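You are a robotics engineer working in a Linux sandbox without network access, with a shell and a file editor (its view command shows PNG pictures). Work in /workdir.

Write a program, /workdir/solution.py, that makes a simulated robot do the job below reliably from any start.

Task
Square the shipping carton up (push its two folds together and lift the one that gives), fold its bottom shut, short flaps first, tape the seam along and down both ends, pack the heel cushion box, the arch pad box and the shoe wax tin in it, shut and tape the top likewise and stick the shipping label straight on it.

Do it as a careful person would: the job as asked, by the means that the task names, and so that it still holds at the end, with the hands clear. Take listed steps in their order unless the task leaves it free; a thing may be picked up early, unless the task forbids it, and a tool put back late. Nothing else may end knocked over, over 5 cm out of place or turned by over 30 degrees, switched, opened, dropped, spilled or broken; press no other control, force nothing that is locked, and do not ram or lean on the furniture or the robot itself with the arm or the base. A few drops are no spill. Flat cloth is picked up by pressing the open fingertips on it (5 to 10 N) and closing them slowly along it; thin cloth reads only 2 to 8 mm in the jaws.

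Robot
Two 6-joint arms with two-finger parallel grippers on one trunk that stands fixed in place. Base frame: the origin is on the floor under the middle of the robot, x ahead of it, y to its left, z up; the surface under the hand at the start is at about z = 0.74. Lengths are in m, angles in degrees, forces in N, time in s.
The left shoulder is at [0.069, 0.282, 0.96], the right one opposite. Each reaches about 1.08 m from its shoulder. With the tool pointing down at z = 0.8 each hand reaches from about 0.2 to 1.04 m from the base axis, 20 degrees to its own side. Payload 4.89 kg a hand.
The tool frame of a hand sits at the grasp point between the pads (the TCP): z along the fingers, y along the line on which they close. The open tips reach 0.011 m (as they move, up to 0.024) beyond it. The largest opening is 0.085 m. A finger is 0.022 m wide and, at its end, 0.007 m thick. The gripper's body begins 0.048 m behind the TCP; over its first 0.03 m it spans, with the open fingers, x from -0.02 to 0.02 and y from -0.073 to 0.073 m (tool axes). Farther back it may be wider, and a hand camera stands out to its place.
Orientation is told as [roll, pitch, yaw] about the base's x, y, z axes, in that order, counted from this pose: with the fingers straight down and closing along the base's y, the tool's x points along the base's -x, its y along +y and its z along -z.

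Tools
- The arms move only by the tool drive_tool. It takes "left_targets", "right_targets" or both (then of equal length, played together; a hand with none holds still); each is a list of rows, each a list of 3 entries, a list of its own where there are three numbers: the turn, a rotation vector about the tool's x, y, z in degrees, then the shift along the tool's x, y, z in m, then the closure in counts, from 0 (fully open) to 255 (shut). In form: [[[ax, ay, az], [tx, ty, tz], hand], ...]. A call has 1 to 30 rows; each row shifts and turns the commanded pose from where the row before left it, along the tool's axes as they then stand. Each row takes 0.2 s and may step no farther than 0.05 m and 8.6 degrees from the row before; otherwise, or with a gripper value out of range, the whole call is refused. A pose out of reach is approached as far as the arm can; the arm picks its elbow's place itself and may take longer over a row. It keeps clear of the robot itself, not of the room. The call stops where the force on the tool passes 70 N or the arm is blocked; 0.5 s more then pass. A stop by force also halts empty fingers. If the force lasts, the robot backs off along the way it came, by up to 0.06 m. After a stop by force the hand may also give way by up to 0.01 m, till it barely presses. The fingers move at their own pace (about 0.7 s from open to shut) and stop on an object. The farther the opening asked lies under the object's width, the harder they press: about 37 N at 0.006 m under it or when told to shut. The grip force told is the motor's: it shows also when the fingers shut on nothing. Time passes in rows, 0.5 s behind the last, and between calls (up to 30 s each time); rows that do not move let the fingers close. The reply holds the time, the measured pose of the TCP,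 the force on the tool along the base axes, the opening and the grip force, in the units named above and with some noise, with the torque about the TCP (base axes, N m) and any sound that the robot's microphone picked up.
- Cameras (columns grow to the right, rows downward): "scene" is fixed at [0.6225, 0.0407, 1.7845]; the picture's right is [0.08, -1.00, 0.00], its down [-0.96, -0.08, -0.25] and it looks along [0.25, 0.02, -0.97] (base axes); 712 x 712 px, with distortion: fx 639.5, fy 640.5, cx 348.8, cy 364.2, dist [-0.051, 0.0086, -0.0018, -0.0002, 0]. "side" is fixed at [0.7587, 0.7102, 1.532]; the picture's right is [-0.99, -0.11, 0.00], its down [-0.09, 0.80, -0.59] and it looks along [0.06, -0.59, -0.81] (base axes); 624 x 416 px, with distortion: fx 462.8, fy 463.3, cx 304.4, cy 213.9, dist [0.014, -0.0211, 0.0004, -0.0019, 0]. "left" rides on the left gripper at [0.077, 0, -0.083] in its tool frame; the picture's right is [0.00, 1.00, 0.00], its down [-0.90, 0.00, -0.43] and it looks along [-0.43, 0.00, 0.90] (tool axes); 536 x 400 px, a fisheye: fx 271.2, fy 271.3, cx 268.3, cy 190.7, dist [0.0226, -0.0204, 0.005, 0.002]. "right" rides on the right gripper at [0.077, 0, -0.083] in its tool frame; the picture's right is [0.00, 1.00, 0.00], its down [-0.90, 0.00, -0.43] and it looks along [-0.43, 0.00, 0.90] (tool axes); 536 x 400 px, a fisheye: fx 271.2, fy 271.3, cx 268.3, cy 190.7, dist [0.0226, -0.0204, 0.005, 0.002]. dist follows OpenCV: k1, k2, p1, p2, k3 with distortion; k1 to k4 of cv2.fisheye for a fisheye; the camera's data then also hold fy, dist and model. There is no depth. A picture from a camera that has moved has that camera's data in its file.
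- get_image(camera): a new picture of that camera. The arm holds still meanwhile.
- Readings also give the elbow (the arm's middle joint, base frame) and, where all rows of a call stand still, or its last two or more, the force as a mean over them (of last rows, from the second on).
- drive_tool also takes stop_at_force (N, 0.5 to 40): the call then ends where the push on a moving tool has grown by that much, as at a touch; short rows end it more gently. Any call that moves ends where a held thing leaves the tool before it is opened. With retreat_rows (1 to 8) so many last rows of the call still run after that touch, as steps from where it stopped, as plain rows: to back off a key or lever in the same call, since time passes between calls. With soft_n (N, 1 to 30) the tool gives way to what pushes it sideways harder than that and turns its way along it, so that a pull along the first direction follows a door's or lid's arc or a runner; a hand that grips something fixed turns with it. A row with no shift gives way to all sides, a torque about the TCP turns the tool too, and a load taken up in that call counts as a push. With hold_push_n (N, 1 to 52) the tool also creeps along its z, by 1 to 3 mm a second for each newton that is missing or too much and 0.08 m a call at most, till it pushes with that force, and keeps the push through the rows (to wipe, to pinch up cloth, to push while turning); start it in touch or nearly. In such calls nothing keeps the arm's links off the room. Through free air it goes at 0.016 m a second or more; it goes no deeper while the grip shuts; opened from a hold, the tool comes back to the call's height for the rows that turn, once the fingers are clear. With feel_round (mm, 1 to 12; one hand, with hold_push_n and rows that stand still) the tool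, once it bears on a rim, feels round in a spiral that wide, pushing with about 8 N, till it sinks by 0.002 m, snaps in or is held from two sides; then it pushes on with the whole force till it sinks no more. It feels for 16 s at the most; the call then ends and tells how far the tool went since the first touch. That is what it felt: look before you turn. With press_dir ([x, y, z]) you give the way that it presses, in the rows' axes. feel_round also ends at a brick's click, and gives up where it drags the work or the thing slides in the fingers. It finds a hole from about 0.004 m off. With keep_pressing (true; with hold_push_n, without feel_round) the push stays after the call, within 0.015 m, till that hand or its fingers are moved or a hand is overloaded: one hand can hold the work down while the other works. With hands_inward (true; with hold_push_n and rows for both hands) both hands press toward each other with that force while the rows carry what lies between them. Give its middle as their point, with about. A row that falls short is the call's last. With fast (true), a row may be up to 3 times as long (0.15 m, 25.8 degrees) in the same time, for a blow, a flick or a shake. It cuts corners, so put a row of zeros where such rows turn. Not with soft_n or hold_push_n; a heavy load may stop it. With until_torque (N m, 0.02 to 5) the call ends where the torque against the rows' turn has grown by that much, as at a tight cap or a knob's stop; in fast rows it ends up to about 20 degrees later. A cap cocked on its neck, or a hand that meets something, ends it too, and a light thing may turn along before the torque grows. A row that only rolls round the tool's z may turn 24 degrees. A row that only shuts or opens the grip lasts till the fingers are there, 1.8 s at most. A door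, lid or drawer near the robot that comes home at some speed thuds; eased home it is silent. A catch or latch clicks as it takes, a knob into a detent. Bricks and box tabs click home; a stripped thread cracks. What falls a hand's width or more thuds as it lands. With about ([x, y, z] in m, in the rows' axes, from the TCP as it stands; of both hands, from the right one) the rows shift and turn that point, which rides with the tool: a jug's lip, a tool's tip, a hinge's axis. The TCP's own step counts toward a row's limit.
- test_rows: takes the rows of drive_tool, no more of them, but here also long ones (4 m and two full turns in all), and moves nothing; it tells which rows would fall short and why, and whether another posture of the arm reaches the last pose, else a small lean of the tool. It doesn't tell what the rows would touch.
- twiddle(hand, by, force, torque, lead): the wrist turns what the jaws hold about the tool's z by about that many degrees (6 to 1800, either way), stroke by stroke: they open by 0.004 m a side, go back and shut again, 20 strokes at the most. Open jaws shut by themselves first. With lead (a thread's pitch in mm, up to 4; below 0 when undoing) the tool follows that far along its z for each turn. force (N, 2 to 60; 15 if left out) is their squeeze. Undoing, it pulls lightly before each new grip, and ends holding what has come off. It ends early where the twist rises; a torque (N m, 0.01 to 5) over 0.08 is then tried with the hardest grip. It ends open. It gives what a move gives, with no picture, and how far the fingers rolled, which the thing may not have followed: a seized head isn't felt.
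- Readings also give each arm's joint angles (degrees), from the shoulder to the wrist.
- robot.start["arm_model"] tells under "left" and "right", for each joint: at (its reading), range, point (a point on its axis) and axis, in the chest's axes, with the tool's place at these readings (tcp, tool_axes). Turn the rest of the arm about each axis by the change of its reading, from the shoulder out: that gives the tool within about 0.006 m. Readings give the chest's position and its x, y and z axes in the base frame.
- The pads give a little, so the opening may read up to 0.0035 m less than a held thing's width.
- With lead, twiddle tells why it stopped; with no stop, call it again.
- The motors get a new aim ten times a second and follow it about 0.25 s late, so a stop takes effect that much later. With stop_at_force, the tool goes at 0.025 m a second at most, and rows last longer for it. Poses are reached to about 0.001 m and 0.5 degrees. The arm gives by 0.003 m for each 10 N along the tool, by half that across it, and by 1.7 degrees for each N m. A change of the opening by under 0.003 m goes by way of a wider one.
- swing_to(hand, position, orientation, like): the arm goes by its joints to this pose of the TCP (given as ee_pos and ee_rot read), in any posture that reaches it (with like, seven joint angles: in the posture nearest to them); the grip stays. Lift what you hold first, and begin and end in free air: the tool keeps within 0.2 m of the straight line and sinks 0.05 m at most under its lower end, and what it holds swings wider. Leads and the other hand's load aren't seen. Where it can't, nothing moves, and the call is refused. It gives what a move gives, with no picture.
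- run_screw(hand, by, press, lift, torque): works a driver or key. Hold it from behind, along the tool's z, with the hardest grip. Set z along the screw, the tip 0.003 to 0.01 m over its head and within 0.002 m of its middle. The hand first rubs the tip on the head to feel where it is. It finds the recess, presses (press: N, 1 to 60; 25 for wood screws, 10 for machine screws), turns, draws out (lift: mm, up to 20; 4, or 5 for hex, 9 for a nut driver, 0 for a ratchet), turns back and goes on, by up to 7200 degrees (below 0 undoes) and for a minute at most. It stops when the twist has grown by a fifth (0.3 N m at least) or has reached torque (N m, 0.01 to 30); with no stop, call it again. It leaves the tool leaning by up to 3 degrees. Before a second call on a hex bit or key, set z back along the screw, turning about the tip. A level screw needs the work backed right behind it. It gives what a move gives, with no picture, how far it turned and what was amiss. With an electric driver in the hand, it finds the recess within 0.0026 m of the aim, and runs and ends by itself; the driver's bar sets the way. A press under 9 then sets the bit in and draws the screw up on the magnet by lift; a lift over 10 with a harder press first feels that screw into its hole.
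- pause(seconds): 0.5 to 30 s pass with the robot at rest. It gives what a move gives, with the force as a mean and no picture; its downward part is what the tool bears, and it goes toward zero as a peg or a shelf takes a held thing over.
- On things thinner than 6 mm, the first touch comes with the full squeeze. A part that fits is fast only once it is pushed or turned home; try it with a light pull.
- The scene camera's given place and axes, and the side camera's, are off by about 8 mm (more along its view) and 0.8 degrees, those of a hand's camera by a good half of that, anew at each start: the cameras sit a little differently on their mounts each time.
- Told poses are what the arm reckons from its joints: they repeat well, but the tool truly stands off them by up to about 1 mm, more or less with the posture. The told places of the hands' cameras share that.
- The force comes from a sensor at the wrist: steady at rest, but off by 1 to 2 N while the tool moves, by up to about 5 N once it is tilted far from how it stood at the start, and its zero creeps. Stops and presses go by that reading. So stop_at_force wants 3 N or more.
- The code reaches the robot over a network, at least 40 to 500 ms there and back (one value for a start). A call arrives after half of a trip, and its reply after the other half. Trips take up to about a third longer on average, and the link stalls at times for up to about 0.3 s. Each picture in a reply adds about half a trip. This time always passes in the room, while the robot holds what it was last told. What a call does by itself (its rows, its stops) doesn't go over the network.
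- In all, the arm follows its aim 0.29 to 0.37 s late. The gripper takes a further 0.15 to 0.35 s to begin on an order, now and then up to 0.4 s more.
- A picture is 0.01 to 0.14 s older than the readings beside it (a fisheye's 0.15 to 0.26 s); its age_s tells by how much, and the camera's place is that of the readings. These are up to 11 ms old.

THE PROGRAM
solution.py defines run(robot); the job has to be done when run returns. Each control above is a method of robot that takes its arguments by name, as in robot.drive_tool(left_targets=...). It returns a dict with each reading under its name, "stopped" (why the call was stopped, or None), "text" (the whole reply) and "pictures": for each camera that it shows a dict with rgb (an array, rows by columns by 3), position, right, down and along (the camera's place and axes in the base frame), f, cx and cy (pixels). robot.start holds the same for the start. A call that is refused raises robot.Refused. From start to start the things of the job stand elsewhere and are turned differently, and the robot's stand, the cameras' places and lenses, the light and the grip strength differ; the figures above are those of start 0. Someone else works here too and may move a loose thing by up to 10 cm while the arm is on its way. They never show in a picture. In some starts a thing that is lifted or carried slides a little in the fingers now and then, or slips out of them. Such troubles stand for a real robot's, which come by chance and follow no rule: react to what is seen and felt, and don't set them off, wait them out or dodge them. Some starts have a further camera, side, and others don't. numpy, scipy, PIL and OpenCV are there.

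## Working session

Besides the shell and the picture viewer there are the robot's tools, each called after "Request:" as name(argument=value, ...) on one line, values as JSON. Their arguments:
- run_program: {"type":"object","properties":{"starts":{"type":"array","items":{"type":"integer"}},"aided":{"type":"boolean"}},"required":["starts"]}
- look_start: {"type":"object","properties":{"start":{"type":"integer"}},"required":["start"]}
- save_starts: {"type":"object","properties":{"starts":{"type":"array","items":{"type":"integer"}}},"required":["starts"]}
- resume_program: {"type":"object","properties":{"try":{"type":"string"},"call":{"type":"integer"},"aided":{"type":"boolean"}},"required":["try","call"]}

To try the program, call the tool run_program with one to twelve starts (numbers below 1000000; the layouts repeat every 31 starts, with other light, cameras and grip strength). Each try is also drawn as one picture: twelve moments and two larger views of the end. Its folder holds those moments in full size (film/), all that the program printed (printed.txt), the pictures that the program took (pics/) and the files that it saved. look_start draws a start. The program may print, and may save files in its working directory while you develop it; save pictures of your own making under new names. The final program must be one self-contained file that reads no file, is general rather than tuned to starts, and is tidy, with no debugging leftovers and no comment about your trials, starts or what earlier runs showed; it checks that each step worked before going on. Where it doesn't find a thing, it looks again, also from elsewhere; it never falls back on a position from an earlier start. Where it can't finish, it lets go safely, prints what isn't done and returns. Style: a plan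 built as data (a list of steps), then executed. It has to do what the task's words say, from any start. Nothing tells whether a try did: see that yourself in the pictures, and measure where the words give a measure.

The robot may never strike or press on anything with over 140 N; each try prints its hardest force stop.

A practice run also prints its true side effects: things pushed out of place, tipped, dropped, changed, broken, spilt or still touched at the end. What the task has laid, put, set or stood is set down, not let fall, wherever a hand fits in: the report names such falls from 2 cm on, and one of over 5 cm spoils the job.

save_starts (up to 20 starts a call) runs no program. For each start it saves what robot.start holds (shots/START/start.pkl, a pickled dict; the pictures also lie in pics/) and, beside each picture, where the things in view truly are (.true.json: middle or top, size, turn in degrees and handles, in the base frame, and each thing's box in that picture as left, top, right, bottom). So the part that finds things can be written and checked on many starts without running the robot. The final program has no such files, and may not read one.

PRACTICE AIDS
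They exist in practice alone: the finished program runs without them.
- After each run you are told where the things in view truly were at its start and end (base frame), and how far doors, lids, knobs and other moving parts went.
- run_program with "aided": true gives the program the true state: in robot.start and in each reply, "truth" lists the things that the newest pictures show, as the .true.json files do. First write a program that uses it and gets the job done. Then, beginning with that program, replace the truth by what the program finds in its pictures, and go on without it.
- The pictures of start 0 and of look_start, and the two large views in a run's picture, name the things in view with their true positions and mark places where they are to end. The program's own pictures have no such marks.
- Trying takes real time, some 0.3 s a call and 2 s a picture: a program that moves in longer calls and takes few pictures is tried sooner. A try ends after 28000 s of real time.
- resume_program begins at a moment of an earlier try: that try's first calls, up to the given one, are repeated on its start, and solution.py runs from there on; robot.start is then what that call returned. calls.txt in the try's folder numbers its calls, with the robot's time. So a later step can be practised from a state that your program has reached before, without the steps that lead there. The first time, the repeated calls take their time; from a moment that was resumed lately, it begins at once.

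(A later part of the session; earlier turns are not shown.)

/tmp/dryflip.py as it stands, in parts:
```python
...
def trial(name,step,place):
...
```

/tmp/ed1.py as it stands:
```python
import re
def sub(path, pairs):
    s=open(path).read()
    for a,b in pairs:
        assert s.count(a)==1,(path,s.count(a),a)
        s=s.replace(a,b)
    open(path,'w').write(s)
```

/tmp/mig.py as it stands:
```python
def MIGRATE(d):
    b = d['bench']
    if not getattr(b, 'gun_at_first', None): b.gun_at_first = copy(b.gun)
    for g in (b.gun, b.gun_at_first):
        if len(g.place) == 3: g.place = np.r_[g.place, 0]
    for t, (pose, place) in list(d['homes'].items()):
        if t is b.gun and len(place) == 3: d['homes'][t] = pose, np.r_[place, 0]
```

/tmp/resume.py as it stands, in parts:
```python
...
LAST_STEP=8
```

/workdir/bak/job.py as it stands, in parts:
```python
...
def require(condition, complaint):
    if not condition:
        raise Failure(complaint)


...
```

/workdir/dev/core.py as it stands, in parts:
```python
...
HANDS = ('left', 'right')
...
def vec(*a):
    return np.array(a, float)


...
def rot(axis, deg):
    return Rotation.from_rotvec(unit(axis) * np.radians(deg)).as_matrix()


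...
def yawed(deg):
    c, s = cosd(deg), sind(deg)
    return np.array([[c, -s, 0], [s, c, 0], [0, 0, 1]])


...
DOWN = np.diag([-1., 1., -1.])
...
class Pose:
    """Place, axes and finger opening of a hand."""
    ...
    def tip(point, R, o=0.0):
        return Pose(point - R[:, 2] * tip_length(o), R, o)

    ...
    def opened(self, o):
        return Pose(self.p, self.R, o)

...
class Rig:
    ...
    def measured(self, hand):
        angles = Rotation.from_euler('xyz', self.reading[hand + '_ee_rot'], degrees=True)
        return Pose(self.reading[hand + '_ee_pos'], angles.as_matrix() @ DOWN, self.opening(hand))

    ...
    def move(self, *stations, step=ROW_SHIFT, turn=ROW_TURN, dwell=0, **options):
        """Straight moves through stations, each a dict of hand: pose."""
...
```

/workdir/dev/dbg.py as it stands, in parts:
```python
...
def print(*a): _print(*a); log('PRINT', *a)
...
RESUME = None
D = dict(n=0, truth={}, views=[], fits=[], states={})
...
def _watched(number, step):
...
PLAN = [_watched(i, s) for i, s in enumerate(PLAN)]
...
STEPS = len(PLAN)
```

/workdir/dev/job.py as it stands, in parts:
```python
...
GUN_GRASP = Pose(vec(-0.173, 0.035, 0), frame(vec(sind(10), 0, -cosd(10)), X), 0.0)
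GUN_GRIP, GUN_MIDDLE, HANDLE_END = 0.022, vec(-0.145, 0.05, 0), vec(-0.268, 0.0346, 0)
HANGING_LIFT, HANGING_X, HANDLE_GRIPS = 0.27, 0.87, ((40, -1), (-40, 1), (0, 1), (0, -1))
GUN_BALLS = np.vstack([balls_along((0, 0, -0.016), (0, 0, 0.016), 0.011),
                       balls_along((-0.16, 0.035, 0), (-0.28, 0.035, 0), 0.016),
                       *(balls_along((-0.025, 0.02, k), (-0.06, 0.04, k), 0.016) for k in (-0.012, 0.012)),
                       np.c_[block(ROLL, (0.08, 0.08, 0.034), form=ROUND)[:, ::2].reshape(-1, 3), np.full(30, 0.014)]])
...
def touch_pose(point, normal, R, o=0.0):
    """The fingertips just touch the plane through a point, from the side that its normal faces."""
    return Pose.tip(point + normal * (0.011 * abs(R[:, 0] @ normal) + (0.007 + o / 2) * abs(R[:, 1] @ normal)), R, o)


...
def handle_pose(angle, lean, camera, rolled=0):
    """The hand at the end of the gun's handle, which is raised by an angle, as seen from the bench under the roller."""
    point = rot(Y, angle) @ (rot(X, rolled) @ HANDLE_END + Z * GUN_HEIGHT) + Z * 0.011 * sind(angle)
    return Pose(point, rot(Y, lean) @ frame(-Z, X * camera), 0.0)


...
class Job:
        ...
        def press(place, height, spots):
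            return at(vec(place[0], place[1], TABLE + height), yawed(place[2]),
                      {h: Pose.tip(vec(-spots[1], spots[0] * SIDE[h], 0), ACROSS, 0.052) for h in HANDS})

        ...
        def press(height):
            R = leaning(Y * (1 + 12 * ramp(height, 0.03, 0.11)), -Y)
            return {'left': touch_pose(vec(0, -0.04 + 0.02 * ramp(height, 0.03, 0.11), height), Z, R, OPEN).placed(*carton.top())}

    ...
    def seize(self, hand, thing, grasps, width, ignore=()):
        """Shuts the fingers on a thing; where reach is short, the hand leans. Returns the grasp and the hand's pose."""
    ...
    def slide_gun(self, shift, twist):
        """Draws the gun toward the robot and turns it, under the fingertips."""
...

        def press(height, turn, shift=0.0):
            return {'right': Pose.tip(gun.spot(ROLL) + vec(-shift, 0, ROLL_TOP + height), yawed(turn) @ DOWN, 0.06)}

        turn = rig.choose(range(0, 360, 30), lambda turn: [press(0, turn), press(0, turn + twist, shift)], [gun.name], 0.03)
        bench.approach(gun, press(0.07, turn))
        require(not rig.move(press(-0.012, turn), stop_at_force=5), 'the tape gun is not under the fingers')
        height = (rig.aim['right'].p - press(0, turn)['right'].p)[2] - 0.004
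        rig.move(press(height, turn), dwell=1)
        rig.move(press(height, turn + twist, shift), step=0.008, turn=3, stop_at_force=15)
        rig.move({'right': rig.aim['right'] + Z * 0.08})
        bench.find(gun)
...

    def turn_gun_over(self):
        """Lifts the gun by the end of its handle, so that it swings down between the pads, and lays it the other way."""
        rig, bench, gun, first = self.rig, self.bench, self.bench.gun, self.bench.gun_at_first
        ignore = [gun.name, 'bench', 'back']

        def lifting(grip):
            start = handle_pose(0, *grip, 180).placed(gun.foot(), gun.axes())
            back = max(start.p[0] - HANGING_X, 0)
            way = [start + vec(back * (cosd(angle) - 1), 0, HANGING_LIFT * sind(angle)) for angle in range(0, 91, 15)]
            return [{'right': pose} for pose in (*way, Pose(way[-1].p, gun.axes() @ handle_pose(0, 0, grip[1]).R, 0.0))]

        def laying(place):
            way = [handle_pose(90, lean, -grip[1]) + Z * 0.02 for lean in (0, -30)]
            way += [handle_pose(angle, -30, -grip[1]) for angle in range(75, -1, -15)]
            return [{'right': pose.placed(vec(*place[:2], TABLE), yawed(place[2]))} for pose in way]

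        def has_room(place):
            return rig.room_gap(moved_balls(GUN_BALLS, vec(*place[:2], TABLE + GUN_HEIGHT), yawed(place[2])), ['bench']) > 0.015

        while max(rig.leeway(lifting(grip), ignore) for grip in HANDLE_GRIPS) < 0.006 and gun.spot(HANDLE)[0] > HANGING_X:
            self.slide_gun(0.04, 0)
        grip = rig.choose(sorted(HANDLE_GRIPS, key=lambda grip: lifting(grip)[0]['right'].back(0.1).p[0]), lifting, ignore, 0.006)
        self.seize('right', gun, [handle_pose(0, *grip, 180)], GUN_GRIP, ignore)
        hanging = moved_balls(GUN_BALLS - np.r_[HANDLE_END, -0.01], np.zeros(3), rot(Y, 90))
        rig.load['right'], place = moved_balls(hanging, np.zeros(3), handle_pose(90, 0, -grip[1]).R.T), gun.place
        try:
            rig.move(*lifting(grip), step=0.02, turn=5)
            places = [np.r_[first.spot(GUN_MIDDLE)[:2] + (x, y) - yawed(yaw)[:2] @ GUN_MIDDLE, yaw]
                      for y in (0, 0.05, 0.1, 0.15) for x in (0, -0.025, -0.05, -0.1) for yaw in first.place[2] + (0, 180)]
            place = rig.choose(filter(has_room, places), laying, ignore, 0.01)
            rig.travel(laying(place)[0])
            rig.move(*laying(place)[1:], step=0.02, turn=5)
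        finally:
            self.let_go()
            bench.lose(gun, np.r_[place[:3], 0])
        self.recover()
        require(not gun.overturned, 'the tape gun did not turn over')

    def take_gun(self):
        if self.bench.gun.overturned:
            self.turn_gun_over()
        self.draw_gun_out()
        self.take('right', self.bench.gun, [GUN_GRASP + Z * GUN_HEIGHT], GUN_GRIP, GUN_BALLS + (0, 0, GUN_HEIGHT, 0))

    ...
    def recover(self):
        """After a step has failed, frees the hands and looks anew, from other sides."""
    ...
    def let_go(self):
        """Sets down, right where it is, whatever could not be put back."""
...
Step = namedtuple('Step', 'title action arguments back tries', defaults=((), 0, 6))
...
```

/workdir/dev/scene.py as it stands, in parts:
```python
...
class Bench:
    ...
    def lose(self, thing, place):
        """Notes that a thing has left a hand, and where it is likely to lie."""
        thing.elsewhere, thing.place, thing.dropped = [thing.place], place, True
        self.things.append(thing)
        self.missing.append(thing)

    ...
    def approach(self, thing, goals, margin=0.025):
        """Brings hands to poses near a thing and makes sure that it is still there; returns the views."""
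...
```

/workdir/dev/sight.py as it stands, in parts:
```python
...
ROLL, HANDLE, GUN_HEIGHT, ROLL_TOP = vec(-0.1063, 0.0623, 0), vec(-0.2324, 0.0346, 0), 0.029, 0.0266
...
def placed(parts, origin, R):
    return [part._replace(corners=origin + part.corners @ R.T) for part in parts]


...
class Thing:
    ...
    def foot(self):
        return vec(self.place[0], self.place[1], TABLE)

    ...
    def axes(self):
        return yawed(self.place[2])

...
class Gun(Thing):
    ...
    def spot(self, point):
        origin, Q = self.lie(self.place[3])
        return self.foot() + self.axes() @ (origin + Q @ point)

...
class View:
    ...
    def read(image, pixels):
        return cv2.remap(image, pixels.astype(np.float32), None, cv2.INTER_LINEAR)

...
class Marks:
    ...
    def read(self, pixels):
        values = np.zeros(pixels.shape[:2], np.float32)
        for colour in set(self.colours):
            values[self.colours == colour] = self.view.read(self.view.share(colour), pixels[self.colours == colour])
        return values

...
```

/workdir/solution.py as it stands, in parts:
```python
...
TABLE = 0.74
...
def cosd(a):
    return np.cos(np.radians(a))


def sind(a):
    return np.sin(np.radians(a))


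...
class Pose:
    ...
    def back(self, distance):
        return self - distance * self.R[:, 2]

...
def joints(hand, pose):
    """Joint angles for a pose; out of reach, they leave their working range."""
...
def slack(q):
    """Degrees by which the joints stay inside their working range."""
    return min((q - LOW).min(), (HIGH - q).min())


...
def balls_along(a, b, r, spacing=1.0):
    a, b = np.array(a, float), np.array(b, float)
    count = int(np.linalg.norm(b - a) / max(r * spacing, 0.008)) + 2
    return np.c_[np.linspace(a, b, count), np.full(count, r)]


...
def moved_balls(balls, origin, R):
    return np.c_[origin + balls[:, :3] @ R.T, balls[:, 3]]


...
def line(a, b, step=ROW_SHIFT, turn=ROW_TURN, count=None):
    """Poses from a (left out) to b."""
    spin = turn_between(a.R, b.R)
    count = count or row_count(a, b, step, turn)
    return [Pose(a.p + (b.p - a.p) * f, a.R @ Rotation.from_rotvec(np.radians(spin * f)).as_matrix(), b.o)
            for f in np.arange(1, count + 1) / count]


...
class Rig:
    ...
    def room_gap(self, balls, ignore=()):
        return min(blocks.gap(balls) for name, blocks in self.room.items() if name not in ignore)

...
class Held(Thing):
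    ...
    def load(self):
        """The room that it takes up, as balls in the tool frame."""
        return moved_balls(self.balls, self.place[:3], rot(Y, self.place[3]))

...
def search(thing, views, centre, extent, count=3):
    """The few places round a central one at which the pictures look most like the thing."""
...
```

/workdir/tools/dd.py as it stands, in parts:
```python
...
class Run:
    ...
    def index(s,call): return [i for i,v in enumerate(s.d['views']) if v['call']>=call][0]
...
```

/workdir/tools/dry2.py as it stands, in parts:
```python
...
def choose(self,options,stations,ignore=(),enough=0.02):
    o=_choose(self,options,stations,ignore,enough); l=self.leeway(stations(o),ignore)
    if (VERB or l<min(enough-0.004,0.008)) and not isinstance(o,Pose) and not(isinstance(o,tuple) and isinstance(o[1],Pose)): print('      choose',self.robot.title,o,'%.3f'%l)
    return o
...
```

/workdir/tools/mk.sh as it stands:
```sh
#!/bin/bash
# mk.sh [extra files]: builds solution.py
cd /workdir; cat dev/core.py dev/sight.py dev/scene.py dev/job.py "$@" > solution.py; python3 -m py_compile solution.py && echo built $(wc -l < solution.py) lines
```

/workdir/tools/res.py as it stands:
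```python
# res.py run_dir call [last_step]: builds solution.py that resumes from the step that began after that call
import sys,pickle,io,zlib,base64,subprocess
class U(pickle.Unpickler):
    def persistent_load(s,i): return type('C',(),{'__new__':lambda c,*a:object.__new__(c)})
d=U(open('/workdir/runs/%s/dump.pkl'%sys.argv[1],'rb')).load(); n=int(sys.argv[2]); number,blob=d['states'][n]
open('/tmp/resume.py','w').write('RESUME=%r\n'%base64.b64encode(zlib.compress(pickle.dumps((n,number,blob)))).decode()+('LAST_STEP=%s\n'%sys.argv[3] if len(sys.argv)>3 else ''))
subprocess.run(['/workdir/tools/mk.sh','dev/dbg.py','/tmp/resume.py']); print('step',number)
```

```bash
cd /workdir; cat > /tmp/e.py <<'E'
exec(open('/tmp/ed1.py').read().split('\nsub(')[0])
sub('dev/job.py',[
('''        def press(height, turn, shift=0.0):
            return {'right': Pose.tip(gun.spot(ROLL) + vec(-shift, 0, ROLL_TOP + height), yawed(turn) @ DOWN, 0.06)}

        turn = rig.choose(range(0, 360, 30), lambda turn: [press(0, turn), press(0, turn + twist, shift)], [gun.name], 0.03)
        bench.approach(gun, press(0.07, turn))
        require(not rig.move(press(-0.012, turn), stop_at_force=5), 'the tape gun is not under the fingers')
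        height = (rig.aim['right'].p - press(0, turn)['right'].p)[2] - 0.004
        rig.move(press(height, turn), dwell=1)
        rig.move(press(height, turn + twist, shift), step=0.008, turn=3, stop_at_force=15)
''','''        def press(height, R, gone=0):
            point = gun.spot(ROLL) + vec(-shift * gone, 0, ROLL_TOP + height)
            return {'right': touch_pose(point, Z, yawed(twist * gone) @ R, 0.06)}

        R = rig.choose([yawed(turn) @ rot(Y, lean) @ DOWN for lean in (0, -15, -30) for turn in range(0, 360, 30)],
                       lambda R: [press(0.07, R), press(0, R), press(0, R, 1)], [gun.name], 0.02)
        bench.approach(gun, press(0.07, R))
        require(not rig.move(press(-0.012, R), stop_at_force=5), 'the tape gun is not under the fingers')
        height = (rig.aim['right'].p - press(0, R)['right'].p)[2] - 0.004
        rig.move(press(height, R), dwell=1)
        rig.move(press(height, R, 1), step=0.008, turn=3, stop_at_force=15)
'''),
])
E
python3 /tmp/e.py
sed -i "s/and not isinstance(o,Pose) and/and not isinstance(o,(Pose,np.ndarray)) and/" tools/dry2.py
python3 /tmp/dryflip.py | grep -v "r-bench\|r-tape gun"
cat > /tmp/dryflip2.py <<'E'
exec(open('/tmp/dryflip.py').read().split("if __name__=='__main__'")[0])
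rng=np.random.default_rng(int(args[0])); names=[n for n in sorted(os.listdir('/workdir/runs')) if n[:3] in('055','056')]
res=[]
while len(res)<25:
    def place(job):
        h=job.bench.gun_at_first; m=vec(rng.uniform(0.82,1.0),h.place[1]+rng.uniform(-0.2,0.15)); yaw=rng.uniform(-180,180)
        return np.r_[m-yawed(yaw)[:2]@(GUN_MIDDLE*(1,-1,1)),yaw,180]
    r=trial(rng.choice(names),rng.choice([8,19]),place)
    if r is not None: res.append(r)
print('ok',sum(res),'of',len(res))
E
(python3 /tmp/dryflip2.py 1 > /tmp/f1.txt & python3 /tmp/dryflip2.py 2 > /tmp/f2.txt; wait); cat /tmp/f1.txt /tmp/f2.txt | grep -v "r-bench\|r-tape gun\|r-back\|ok laid" | grep -B3 "FAIL\|!!\|^ok" | cut -c1-200
```

```text
056_start229 19 [  0.856  -0.494 198.2   180.   ] home [ 0.969 -0.272 90.835  0.   ] feeder [ 0.727 -0.385  0.994]
   !! flip | seize 1599 travel {'r-back': -0.0486}
   !! flip | seize 1601  {'r-back': -0.086}
   ok laid [  0.848  -0.564 270.835   0.   ]
052_start183 8 [  0.848  -0.14  140.    180.   ] home [ 0.982 -0.158 96.353  0.   ] feeder [  0.677  -0.138 -10.322]
   slide 0.04 0
   !! flip | seize 1599 travel {'r-back': -0.0186}
   !! flip | seize 1601  {'r-back': -0.0453}
   ok laid [  0.865  -0.457 276.353   0.   ]
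   slide 0.04 0
   slide 0.04 0
055_start197 8 [  1.045  -0.216 -32.688 180.   ] home [ 1.007 -0.269 92.267  0.   ] feeder [ 0.783 -0.286  2.338]
   FAIL there is no room for the arms [('take_gun', 1746), ('turn_gun_over', 1727), ('choose', 82), ('choose', 367), ('require', 26)]
056_start229 19 [  0.954  -0.126  13.732 180.   ] home [ 0.969 -0.272 90.835  0.   ] feeder [ 0.727 -0.385  0.994]
056_start241 8 [  1.115  -0.169 -16.741 180.   ] home [ 0.947 -0.081 89.114  0.   ] feeder [ 0.715 -0.129 34.555]
056_start253 8 [  0.954  -0.431 -85.567 180.   ] home [ 0.939 -0.161 90.345  0.   ] feeder [ 0.709 -0.24  -0.12 ]
   FAIL there is no room for the arms [('take_gun', 1746), ('turn_gun_over', 1735), ('choose', 82), ('choose', 367), ('require', 26)]
--
   slide 0.04 0
   slide 0.04 0
   slide 0.04 0
   FAIL there is no room for the arms [('take_gun', 1746), ('turn_gun_over', 1727), ('choose', 82), ('choose', 367), ('require', 26)]
--
   slide 0.04 0
   slide 0.04 0
   slide 0.04 0
   FAIL there is no room for the arms [('take_gun', 1746), ('turn_gun_over', 1726), ('slide', 15), ('slide_gun', 1685), ('choose', 82), ('choose', 367), ('require', 26)]
--
   slide 0.04 0
   slide 0.04 0
   slide 0.04 0
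   FAIL there is no room for the arms [('take_gun', 1746), ('turn_gun_over', 1727), ('choose', 82), ('choose', 367), ('require', 26)]
055_start206 19 [  0.859  -0.06   91.091 180.   ] home [ 0.934 -0.183 94.71   0.   ] feeder [ 0.726 -0.262 -4.184]
   !! flip | let_go 1996  {'r-label feeder': -0.0015}
055_start188 8 [  0.885  -0.092 103.355 180.   ] home [ 0.938 -0.26  90.315  0.   ] feeder [ 0.709 -0.34   0.164]
056_start244 8 [   0.863   -0.5   -150.641  180.   ] home [ 1.001 -0.253 88.957  0.   ] feeder [ 0.724 -0.322 13.116]
055_start197 19 [  1.127  -0.139 -10.113 180.   ] home [ 1.007 -0.269 92.267  0.   ] feeder [ 0.783 -0.286  2.338]
   !! flip | let_go 1996  {'right limit': array([ 17.,  80.,   6.,  77., 119., 107.])}
   !! flip | find 1146 travel {'right limit': array([ 15.,  77.,  10.,  79., 116.,  98.])}
   FAIL there is no room for the arms [('take_gun', 1748), ('take', 75), ('take', 1615), ('seize', 10), ('seize', 1596), ('choose', 82), ('choose', 367), ('require', 26)]
--
   slide 0.04 0
055_start188 19 [   0.878   -0.344 -103.797  180.   ] home [ 0.938 -0.26  90.315  0.   ] feeder [ 0.709 -0.34   0.164]
   slide 0.04 0
   FAIL there is no room for the arms [('take_gun', 1746), ('turn_gun_over', 1727), ('choose', 82), ('choose', 367), ('require', 26)]
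055_start191 8 [   0.859   -0.272 -115.714  180.   ] home [ 0.939 -0.162 90.34   0.   ] feeder [ 0.709 -0.24  -0.095]
   slide 0.04 0
   slide 0.04 0
   FAIL there is no room for the arms [('take_gun', 1746), ('turn_gun_over', 1727), ('choose', 82), ('choose', 367), ('require', 26)]
056_start226 8 [  0.907  -0.215  81.106 180.   ] home [ 0.942 -0.299 87.135  0.   ] feeder [  0.704  -0.371 -19.625]
056_start189 19 [  0.959  -0.066  47.569 180.   ] home [ 0.938 -0.31  90.255  0.   ] feeder [ 0.709 -0.389 -0.062]
055_start206 19 [   0.832   -0.414 -160.147  180.   ] home [ 0.934 -0.183 94.71   0.   ] feeder [ 0.726 -0.262 -4.184]
   !! flip | let_go 1996  {'r-label feeder': -0.0015}
056_start223 8 [   0.894   -0.461 -125.978  180.   ] home [ 0.938 -0.311 90.184  0.   ] feeder [ 0.709 -0.39   0.041]
056_start235 8 [  1.     -0.022  47.946 180.   ] home [ 0.947 -0.111 89.428  0.   ] feeder [ 0.712 -0.153 10.699]
   !! flip | let_go 1996  {'r-label feeder': 0.0015}
056_start250 19 [   0.933   -0.477 -112.589  180.   ] home [ 0.937 -0.261 90.254  0.   ] feeder [ 0.709 -0.34   0.014]
056_start253 8 [  0.99   -0.043  69.753 180.   ] home [ 0.939 -0.161 90.345  0.   ] feeder [ 0.709 -0.24  -0.12 ]
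   FAIL there is no room for the arms [('take_gun', 1746), ('turn_gun_over', 1735), ('choose', 82), ('choose', 367), ('require', 26)]Traceback (most recent call last):
  File "/tmp/dryflip2.py", line 8, in <module>
    r=trial(rng.choice(names),rng.choice([8,19]),place)
  File "<string>", line 21, in trial
IndexError: list index out of range
Traceback (most recent call last):
  File "/tmp/dryflip2.py", line 8, in <module>
    r=trial(rng.choice(names),rng.choice([8,19]),place)
  File "<string>", line 21, in trial
IndexError: list index out of range
```

```bash
cd /workdir; cat > /tmp/lost.py <<'E'
def _lost(job):
    rig, b = job.rig, job.bench; D['n'] = AT_CALL
    rig.aim = {h: rig.measured(h) for h in HANDS}
    g = b.gun; job.homes.setdefault(g, ((GUN_GRASP + Z * GUN_HEIGHT).opened(0.055).placed(g.foot(), g.axes()), g.place))
    b.things.remove(g); b.lose(g, np.r_[LOST_AT, g.place[2:]]); b.side = 1
    job.recover()
_n = pickle.loads(zlib.decompress(base64.b64decode(RESUME)))[1]
PLAN[_n:_n] = [_watched(_n, Step('lost', _lost))]; STEPS = len(PLAN); LAST_STEP = _n + LAST
E
mkres(){ python3 tools/res.py $1 $2 >/dev/null; echo "AT_CALL=$3; LOST_AT=$4; LAST=$5" > /tmp/at.py; tools/mk.sh dev/dbg.py /tmp/resume.py /tmp/mig.py /tmp/at.py /tmp/lost.py; }
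declare -f mkres > /tmp/mkres.sh
mkres 056_start229 343 360 "(0.966,-0.0085)" 3
```

```text
built 2240 lines
```

Request:
resume_program(try="056_start229", call=360)

```text
start 229: the program ran to its end; ended at 1127 s after 123 calls; force stops 0; side effects: none; picture: runs/057_start229/film.png
truly, at the start (base frame, m): shipping carton middle [0.749, 0.076, 0.742], turned -73.0 degrees; heel cushion box middle [0.706, 0.305, 0.767], turned -59.0 degrees; shipping carton inside top [0.707, 0.063, 0.833], turned -73.0 degrees; arch pad box middle [0.774, 0.346, 0.764], turned -59.0 degrees; shoe wax tin middle [0.841, 0.387, 0.761], turned -59.0 degrees; shipping label middle [0.726, -0.387, 0.815], turned -89.0 degrees; shipping carton back bottom flap middle [0.71, -0.124, 0.752], turned to 0.0 degrees (shut 90.0, open 0.0); shipping carton right bottom flap middle [0.719, -0.142, 0.745], turned to -0.0 degrees (shut 90.0, open 0.0); shipping carton back wall middle [0.802, -0.096, 0.752], turned to 178.0 degrees (shut 90.0, open 0.0); shipping carton front bottom flap middle [0.657, 0.048, 0.742], turned to 0.0 degrees (shut 90.0, open 0.0); shipping carton left bottom flap middle [0.655, 0.068, 0.749], turned to 0.0 degrees (shut 90.0, open 0.0); shipping carton right wall middle [0.808, -0.116, 0.745], turned to 2.0 degrees (shut 90.0, open 0.0); order board middle [0.772, 0.345, 0.744], turned -59.0 degrees; shipping carton left wall middle [0.743, 0.095, 0.749], turned to 2.0 degrees (shut 90.0, open 0.0); label feeder middle [0.74, -0.386, 0.777], turned -89.0 degrees; shipping carton back top flap middle [0.894, -0.068, 0.752], turned to 0.0 degrees (shut 90.0, open 0.0)
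truly, at the end (base frame, m): shipping carton middle [0.796, 0.072, 0.792], turned -41.0 degrees; heel cushion box middle [0.728, 0.048, 0.765], turned -129.0 degrees; shipping carton inside top [0.736, 0.003, 0.748], turned -41.0 degrees; arch pad box middle [0.777, -0.003, 0.762], turned -131.0 degrees; shoe wax tin middle [0.674, -0.018, 0.76], turned -54.0 degrees; shipping label middle [0.726, -0.387, 0.815], turned -89.0 degrees; shipping carton right top flap middle [0.787, -0.041, 0.839], turned to 90.0 degrees (shut 90.0, open 0.0); shipping carton left top flap middle [0.686, 0.045, 0.839], turned to 89.9 degrees (shut 90.0, open 0.0); shipping carton back top flap middle [0.707, -0.033, 0.843], turned to 90.1 degrees (shut 90.0, open 0.0); shipping carton right wall middle [0.821, -0.07, 0.792], turned to 89.8 degrees (shut 90.0, open 0.0); shipping carton left wall middle [0.651, 0.075, 0.792], turned to 89.8 degrees (shut 90.0, open 0.0); shipping carton front top flap middle [0.766, 0.038, 0.843], turned to 90.2 degrees (shut 90.0, open 0.0); shipping carton back wall middle [0.677, -0.068, 0.792], turned to 90.2 degrees (shut 90.0, open 0.0); shipping carton right bottom flap middle [0.787, -0.041, 0.745], turned to 89.7 degrees (shut 90.0, open 0.0); shipping carton left bottom flap middle [0.686, 0.045, 0.745], turned to 89.7 degrees (shut 90.0, open 0.0); shipping carton back bottom flap middle [0.707, -0.033, 0.742], turned to 90.0 degrees (shut 90.0, open 0.0)
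truly, parts that move: shipping carton back bottom flap turns from 90 (shut) to 0 (open) degrees: 0 at the start, 0 to 90.3 on the way, 90 at the end; shipping carton right bottom flap turns from 90 (shut) to 0 (open) degrees: -0 at the start, -0 to 120.9 on the way, 89.7 at the end; shipping carton back wall turns from 90 (shut) to 0 (open) degrees: 178 at the start, 48.5 to 178 on the way, 90.2 at the end; shipping carton front bottom flap turns from 90 (shut) to 0 (open) degrees: 0 at the start, 0 to 90.3 on the way, 90 at the end; shipping carton left bottom flap turns from 90 (shut) to 0 (open) degrees: 0 at the start, 0 to 118.5 on the way, 89.7 at the end; shipping carton right wall turns from 90 (shut) to 0 (open) degrees: 2 at the start, 2 to 131.5 on the way, 89.8 at the end; shipping carton left wall turns from 90 (shut) to 0 (open) degrees: 2 at the start, 2 to 131.5 on the way, 89.8 at the end; shipping carton back top flap turns from 90 (shut) to 0 (open) degrees: 0 at the start, -1.5 to 90.3 on the way, 90.1 at the end
Trouble while trying to tape the top: the tape gun has slid in the fingers.
The carton is packed, taped and labelled.
```

```bash
cd /workdir; cut -c1-200 runs/057_start229/log.txt | head -75
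```

```text
== step 19 lost after call 343 rss 92
362 831.0 free_hands:1971[4] |l 668 67 978 F-0.8 -1.1 0.3 o65.2
363 835.0 recover:1985/tr/fi[12] |l 854 31 1047 F0.4 -0.9 0.1 o85.1 |r 895 -276 1047 F0.4 2.1 1.9 o85.1
   NOTFOUND#0 tape gun 966.0 -8.5 89.9 0.0 | sh 0.00 fm 0 n 212 fits 14 cpu 2.8
368 844.9 recover:1985/tr/fi[11] |l 642 323 1134 F-0.6 -0.7 0.4 o85.1 |r 641 -262 1134 F0.3 1.2 0.2 o85.1
   NOTFOUND#1 tape gun 966.0 -8.5 89.9 0.0 | sh 0.00 fm 0 n 186 fits 14 cpu 2.7
   loc#2 tape gun 853.9 -496.2 198.8 180.0 | sh 0.83 fm 14 n 156 fits 6 cpu 5.9
373 860.7 recover:1985/tr/fi[11] |l 684 154 1061 F0.1 -1.6 0.5 o85.1 |r 724 -153 1062 F-0.1 1.8 1.9 o85.1
   loc#3 carton 736.9 5.0 48.6 89.0 112.3 52.4 270.0 | sh 0.92 fm 136 n 519 fits 4 cpu 0.7
== step 19 tape the top after call 377 rss 172
      choose [40, -1] 0.019
      choose [0.055, 0] 0.019
378 872.7 seize:1599/tr/ap[30] |r 956 -389 950 F0.0 3.6 0.2 o55.3
379 874.7 seize:1599/tr/ap[4] |r 1056 -388 830 F0.2 2.7 0.8 o55.3
   SYNC right -0.5 2.1 -0.7 0.4 0.0 0.2
383 882.2 seize:1601[3] |r 1098 -375 769 F0.3 2.3 1.0 o55.3
384 884.8 seize:1603/gr[1] |r 1098 -374 769 F0.8 2.3 0.7 o22.0
385 891.9 turn_gun_over:1732[30] |r 870 -374 1042 F3.0 -0.2 3.7 o22.4 T-0.58 -0.56 -0.05 g23
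386 893.4 turn_gun_over:1732[2] |r 870 -374 1042 F3.4 0.1 6.3 o22.0 T-0.43 -0.38 -0.03 g23
387 900.7 turn_gun_over:1736/tr[30] |r 791 -576 1152 F-0.8 1.4 -3.3 o22.0 T-0.25 -0.02 -0.01 g23
388 903.2 turn_gun_over:1736/tr[7] |r 881 -591 1043 F-0.8 0.1 6.5 o22.0 T-0.05 0.38 0.02 g23
389 910.2 turn_gun_over:1737[30] |r 879 -296 771 F-0.1 -4.7 5.2 o22.0 T-0.01 0.10 0.08 g22
390 912.0 let_go:1993[1] |r 880 -295 767 F-0.9 -3.1 2.9 o22.0 STOP in row 1 (right hand): the force on the tool changed
391 914.1 let_go:1995/gr[1] |r 879 -294 766 F-0.6 -1.0 -0.4 o85.1
392 915.8 let_go:1996[3] |r 879 -294 866 F-0.6 -1.8 0.2 o85.1
394 920.4 recover:1985/tr/fi[9] |r 813 -582 1048 F-0.3 2.0 1.1 o85.1
   SYNC right 0.8 2.4 1.4 0.1 0.4 0.2
   loc#5 tape gun 847.3 -571.6 270.2 0.0 | sh 0.76 fm 27 n 143 fits 2 cpu 0.1
398 927.8 recover:1985/tr/fi[13] |l 600 85 1061 F-1.0 -1.2 0.6 o85.1 |r 645 -125 1061 F0.0 1.8 1.3 o85.1
   loc#6 carton 737.1 4.8 48.9 89.7 115.3 52.6 270.0 | sh 0.91 fm 118 n 551 fits 5 cpu 0.9
      choose [0.055, 0] 0.019
403 935.8 seize:1599/tr/ap[11] |r 881 -376 847 F0.6 0.4 1.1 o55.3
   loc#7 tape gun 848.2 -568.8 270.3 0.0 | sh 0.93 fm 19 n 105 fits 1 cpu 0.1
407 943.3 seize:1601[3] |r 881 -396 769 F0.2 0.7 0.1 o55.3
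408 945.8 seize:1603/gr[1] |r 882 -396 770 F-0.7 -1.4 2.8 o22.0
409 947.7 take:1619[4] |r 871 -396 839 F0.4 0.2 -3.4 o22.0 T0.26 0.09 -0.01 g23
   HELD#8 tape gun 0.6 -0.6 0.0 -3.1 share 1.00 firm 8 seen 23
412 952.0 tape:1784/tr/ap[5] |l 690 47 969 F-1.2 -1.1 1.0 o85.1
   loc#9 carton 737.5 4.7 48.9 89.7 115.3 52.6 270.0 | sh 0.99 fm 85 n 332 fits 1 cpu 0.1
416 958.5 tape:1786[9] |l 689 48 864 F-1.4 -0.8 16.7 o66.9
417 963.8 tape:1790/tr[19] |r 896 -135 967 F1.2 4.1 -1.6 o22.0 T-0.46 0.33 -0.25 g23
   HELD#10 tape gun 1.8 -0.6 1.6 -9.6 share 1.00 firm 3 seen 23
FAILURE the tape gun has slid in the fingers [('tape', 1791), ('check_hold', 1643), ('require', 2177), ('require', 26)]
PRINT Trouble while trying to tape the top: the tape gun has slid in the fingers.
421 969.0 free_hands:1971[4] |l 684 53 885 F-0.8 -0.2 3.2 o67.3 STOP in row 4 (left hand): the held thing left the tool; 
422 971.5 free_hands:1971[1] |l 677 56 912 F-0.6 -1.2 0.1 o65.5 |r 897 -135 968 F0.3 4.6 -2.2 o22.0
423 978.0 put_back:1665/tr[24] |l 619 420 1078 F-0.2 -0.5 0.6 o85.1 |r 926 -452 881 F-0.8 2.1 -2.5 o22.0
   HELD#11 tape gun 3.7 -0.0 2.2 -10.6 share 1.00 firm 8 seen 23
426 985.0 put_back:1667[5] |r 937 -454 791 F-0.4 1.7 -1.9 o22.0
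427 987.5 set_down:1652[12] |r 937 -454 770 F-0.2 1.9 -0.8 o22.0 STOP in row 8 (right hand): the force on the tool changed
428 989.3 set_down:1659/gr[1] |r 936 -454 770 F0.2 1.5 1.6 o54.7
429 991.0 put_back:1672[3] |r 936 -490 845 F0.4 1.5 0.8 o54.7
430 997.2 recover:1985/tr/fi[23] |l 684 154 1061 F0.3 -1.5 0.9 o85.1 |r 723 -153 1062 F0.1 2.1 1.5 o85.1
   loc#12 carton 736.7 5.6 48.4 89.0 109.0 52.7 270.0 | sh 0.92 fm 135 n 519 fits 4 cpu 0.7
== step 19 tape the top after call 434 rss 172
435 1007.5 seize:1599/tr/ap[23] |r 936 -472 847 F0.1 1.7 1.3 o55.3
439 1014.9 seize:1601[3] |r 937 -449 769 F-0.3 -0.9 1.2 o55.7
440 1017.0 seize:1603/gr[1] |r 937 -448 770 F-0.7 1.0 3.4 o22.0
441 1018.9 take:1619[4] |r 927 -448 839 F0.0 0.5 -2.8 o22.0 T-0.38 -0.14 -0.01 g23
   HELD#14 tape gun 2.5 0.5 1.6 -4.3 share 1.00 firm 8 seen 23
444 1023.2 tape:1784/tr/ap[5] |l 690 48 968 F-1.0 -0.7 1.2 o85.1
   loc#15 carton 737.1 5.7 48.5 89.0 109.0 52.7 270.0 | sh 0.99 fm 85 n 332 fits 1 cpu 0.1
448 1029.7 tape:1786[9] |l 689 49 863 F1.3 -3.4 15.4 o67.3
449 1035.7 tape:1790/tr[22] |r 895 -135 971 F0.8 4.6 -2.2 o22.0 T-0.41 0.25 -0.35 g23
   HELD#16 tape gun 1.5 -0.5 3.2 -5.0 share 1.00 firm 3 seen 23
452 1039.8 tape:1792[4] |r 884 -128 970 F0.7 4.9 -3.1 o22.0 T-0.32 0.18 -0.37 g22
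453 1041.6 tape:1798[4] |r 876 -120 970 F2.1 3.4 -2.3 o22.0 T-0.59 0.07 -0.31 g23
454 1043.3 tape:1798[3] |r 873 -118 970 F3.7 2.1 -1.9 o22.0 T-0.79 -0.17 -0.26 g23
455 1045.0 tape:1798[3] |r 872 -116 970 F3.6 1.9 -2.7 o22.4 T-0.82 -0.22 -0.26 g23 heard: rip
456 1047.3 tape:1802[6] |r 872 -117 994 F2.5 2.0 -2.6 o22.4 T-0.70 -0.12 -0.28 g22
457 1052.6 tape:1804[21] |r 805 -58 1036 F2.2 4.1 7.3 o22.0 T-0.34 0.17 -0.36 g23 heard: rip
458 1055.7 tape:1806[10] |r 741 -1 1036 F1.6 3.9 4.8 o22.0 T-0.45 0.11 -0.39 g23 heard: rip, rip
459 1057.8 tape:1811[2] |l 663 72 894 F-0.8 -0.9 0.2 o85.1
460 1061.8 tape:1812/tr[13] |l 788 64 901 F1.0 -1.2 0.7 o0.0
461 1063.9 tape:1814[5] |l 788 63 870 F-0.4 -0.4 9.4 o0.0
```

View /workdir/runs/057_start229/film.png

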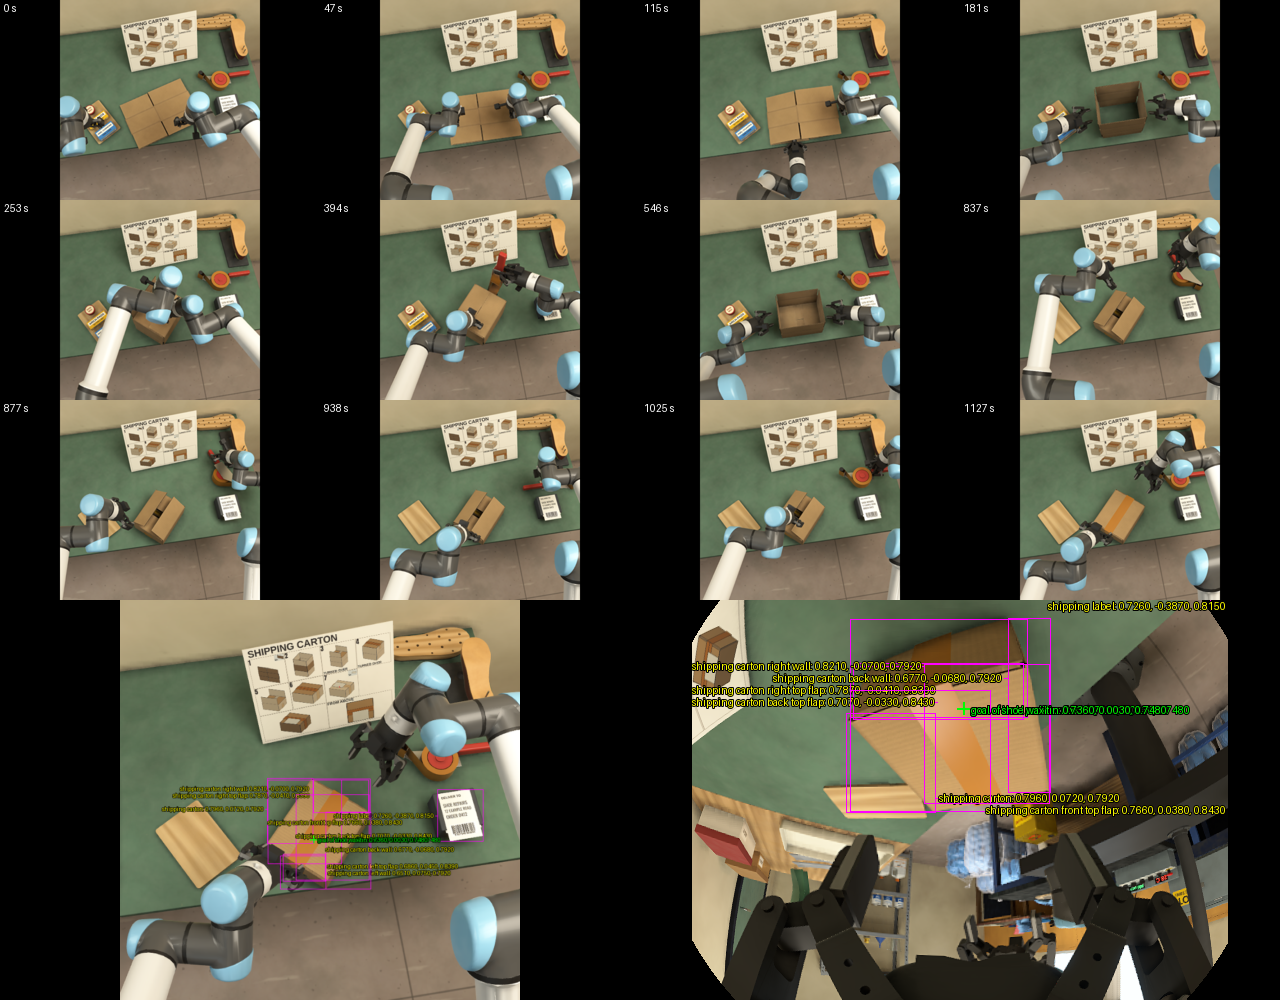

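```bash
cd /workdir; cat > /tmp/e.py <<'E'
exec(open('/tmp/ed1.py').read().split('\nsub(')[0])
s=open('dev/job.py').read()
a=s.index('    def turn_gun_over'); b=s.index('    def take_gun')
s=s[:a]+'''    def turn_gun_over(self):
        """Lifts the gun by the end of its handle, so that it swings down between the pads, and lays it the other way."""
        rig, bench, gun, first = self.rig, self.bench, self.bench.gun, self.bench.gun_at_first
        ignore = [gun.name, 'bench', 'back']

        def start(grip):
            return handle_pose(0, *grip, 180).placed(gun.foot(), gun.axes())

        def way(option):
            (lean, camera), place = option
            laying = [handle_pose(angle, -30, -camera).placed(vec(*place[:2], TABLE), yawed(place[2])) for angle in QUARTER[::-1]]
            low, rise = start((lean, camera)), laying[0].p - start((lean, camera)).p
            lifting = [low + rise * (1 - cosd(angle), 1 - cosd(angle), sind(angle)) for angle in QUARTER]
            return [{'right': pose} for pose in lifting + line(lifting[-1], laying[0]) + laying]

        def has_room(place):
            return rig.room_gap(moved_balls(GUN_BALLS, vec(*place[:2], TABLE + GUN_HEIGHT), yawed(place[2])), ignore) > 0.012

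        while max(slack(joints('right', start(grip))) for grip in HANDLE_GRIPS) < 8:
            self.slide_gun(0.04, 0)
        grips = sorted(HANDLE_GRIPS, key=lambda grip: start(grip).back(0.1).p[0])
        places = [np.r_[first.spot(GUN_MIDDLE)[:2] + (x, y) - yawed(yaw)[:2] @ GUN_MIDDLE, yaw, 0]
                  for y in (0, 0.05, 0.1) for x in (0, -0.02, -0.04, -0.06) for yaw in first.place[2] + (0, 180)]
        grip, place = rig.choose(product(grips, filter(has_room, places)), way, ignore, 0.006)
        self.seize('right', gun, [handle_pose(0, *grip, 180)], GUN_GRIP, ignore)
        rig.load['right'] = balls_along((0, 0, 0), (0, 0, 0.01), 0.01)
        try:
            rig.move(*way((grip, place)), step=0.02, turn=5, stop_at_force=20)
        finally:
            self.let_go()
            bench.lose(gun, place)
        self.recover()
        require(not gun.overturned, 'the tape gun did not turn over')

'''+s[b:]
open('dev/job.py','w').write(s)
sub('dev/job.py',[
("HANGING_LIFT, HANGING_X, HANDLE_GRIPS = 0.27, 0.87, ((40, -1), (-40, 1), (0, 1), (0, -1))\n",
 "HANDLE_GRIPS, QUARTER = ((40, -1), (-40, 1), (0, 1), (0, -1)), range(0, 91, 15)\n"),
("+ Z * 0.011 * sind(angle)\n","+ Z * 0.06 * sind(angle) ** 8\n"),
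])
E
python3 /tmp/e.py
sed -i "s/if n\[:3\] in('055','056')\]/if n[:3] in('055','056') and n!='055_start189']/" /tmp/dryflip2.py
sed -i "s/and not(isinstance(o,tuple) and isinstance(o\[1\],Pose))/and not(isinstance(o,tuple) and isinstance(o[1],(Pose,np.ndarray)))/" tools/dry2.py
python3 /tmp/dryflip.py | grep -v "r-bench\|r-tape gun"
(python3 /tmp/dryflip2.py 1 > /tmp/f1.txt & python3 /tmp/dryflip2.py 2 > /tmp/f2.txt; wait); cat > /tmp/fshow.py <<'E'
import re
t=open('/tmp/f1.txt').read()+open('/tmp/f2.txt').read()
for blk in re.split(r'\n(?=0\d\d_|ok )',t):
    L=[l for l in blk.split('\n') if not re.search('r-bench|r-tape gun|r-back|choose flip',l)]
    if any('FAIL' in l or '!!' in l or l.startswith('ok ') for l in L): print('\n'.join(l[:190] for l in L))
E
python3 /tmp/fshow.py; grep -n "rig.choose(product(grips" solution.py dev/job.py
```

```text
056_start229 19 [  0.856  -0.494 198.2   180.   ] home [ 0.969 -0.272 90.835  0.   ] feeder [ 0.727 -0.385  0.994]
   slide 0.04 0
   !! flip | seize 1599 travel {'r-back': -0.0086}
   !! flip | seize 1601  {'r-back': -0.0461}
   !! flip | turn_gun_over 1733  {'r-back': -0.0461}
   ok laid [ 0.929 -0.272 90.835  0.   ]
052_start183 8 [  0.848  -0.14  140.    180.   ] home [ 0.982 -0.158 96.353  0.   ] feeder [  0.677  -0.138 -10.322]
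   slide 0.04 0
   !! flip | seize 1599 travel {'r-back': -0.0186}
   !! flip | seize 1601  {'r-back': -0.0453}
   !! flip | turn_gun_over 1733  {'r-back': -0.0406}
   ok laid [  0.875  -0.457 276.353   0.   ]
056_start241 8 [  1.115  -0.169 -16.741 180.   ] home [ 0.947 -0.081 89.114  0.   ] feeder [ 0.715 -0.129 34.555]
   !! flip | let_go 1992  {'right limit': array([ 20.,  78.,   9.,  75., 118., -66.])}
   ok laid [  0.822  -0.37  269.114   0.   ]
056_start238 19 [  1.024  -0.445 -80.319 180.   ] home [ 0.941 -0.3   90.015  0.   ] feeder [  0.713  -0.343 -12.333]
   slide 0.04 0
   FAIL there is no room for the arms [('take_gun', 1744), ('take', 75), ('take', 1615), ('seize', 10), ('seize', 1596), ('choose', 82), ('choose', 367), ('require', 26)]
055_start206 19 [  0.859  -0.06   91.091 180.   ] home [ 0.934 -0.183 94.71   0.   ] feeder [ 0.726 -0.262 -4.184]
   !! flip | let_go 1992  {'r-label feeder': -0.0015}
   ok laid [  0.859  -0.48  274.71    0.   ]
055_start200 19 [  1.105  -0.182 -48.597 180.   ] home [ 0.987 -0.16  90.312  0.   ] feeder [ 0.759 -0.24   0.108]
   FAIL there is no room for the arms [('take_gun', 1742), ('turn_gun_over', 1729), ('choose', 82), ('choose', 367), ('require', 26)]
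ok 23 of 25
055_start206 19 [   0.832   -0.414 -160.147  180.   ] home [ 0.934 -0.183 94.71   0.   ] feeder [ 0.726 -0.262 -4.184]
   FAIL there is no room for the arms [('take_gun', 1742), ('turn_gun_over', 1729), ('choose', 82), ('choose', 367), ('require', 26)]
056_start253 8 [  0.99   -0.043  69.753 180.   ] home [ 0.939 -0.161 90.345  0.   ] feeder [ 0.709 -0.24  -0.12 ]
   FAIL there is no room for the arms [('take_gun', 1742), ('turn_gun_over', 1729), ('choose', 82), ('choose', 367), ('require', 26)]
056_start223 19 [  1.121  -0.324 -33.645 180.   ] home [ 0.938 -0.311 90.184  0.   ] feeder [ 0.709 -0.39   0.041]
   !! flip | let_go 1992  {'r-label feeder': -0.0042}
   ok laid [  0.799  -0.601 270.184   0.   ]
056_start241 19 [   0.957   -0.292 -109.379  180.   ] home [ 0.947 -0.081 89.114  0.   ] feeder [ 0.715 -0.129 34.555]
   slide 0.04 0
   FAIL there is no room for the arms [('take_gun', 1742), ('turn_gun_over', 1729), ('choose', 82), ('choose', 367), ('require', 26)]
055_start191 8 [  1.123  -0.324 -17.79  180.   ] home [ 0.939 -0.162 90.34   0.   ] feeder [ 0.709 -0.24  -0.095]
   FAIL there is no room for the arms [('take_gun', 1742), ('turn_gun_over', 1729), ('choose', 82), ('choose', 367), ('require', 26)]
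056_start241 19 [  1.066  -0.009   2.359 180.   ] home [ 0.947 -0.081 89.114  0.   ] feeder [ 0.715 -0.129 34.555]
   !! flip | let_go 1992  {'right limit': array([ 20.,  78.,   9.,  75., 118., -66.])}
   ok laid [  0.822  -0.37  269.114   0.   ]
056_start223 19 [  0.98   -0.173  19.835 180.   ] home [ 0.938 -0.311 90.184  0.   ] feeder [ 0.709 -0.39   0.041]
   FAIL there is no room for the arms [('take_gun', 1742), ('turn_gun_over', 1729), ('choose', 82), ('choose', 367), ('require', 26)]
055_start236 8 [   0.896   -0.219 -124.736  180.   ] home [ 0.938 -0.204 87.859  0.   ] feeder [ 0.69  -0.277 27.292]
   slide 0.04 0
   FAIL there is no room for the arms [('take_gun', 1742), ('turn_gun_over', 1729), ('choose', 82), ('choose', 367), ('require', 26)]
ok 19 of 25

dev/job.py:515:        grip, place = rig.choose(product(grips, filter(has_room, places)), way, ignore, 0.006)
```

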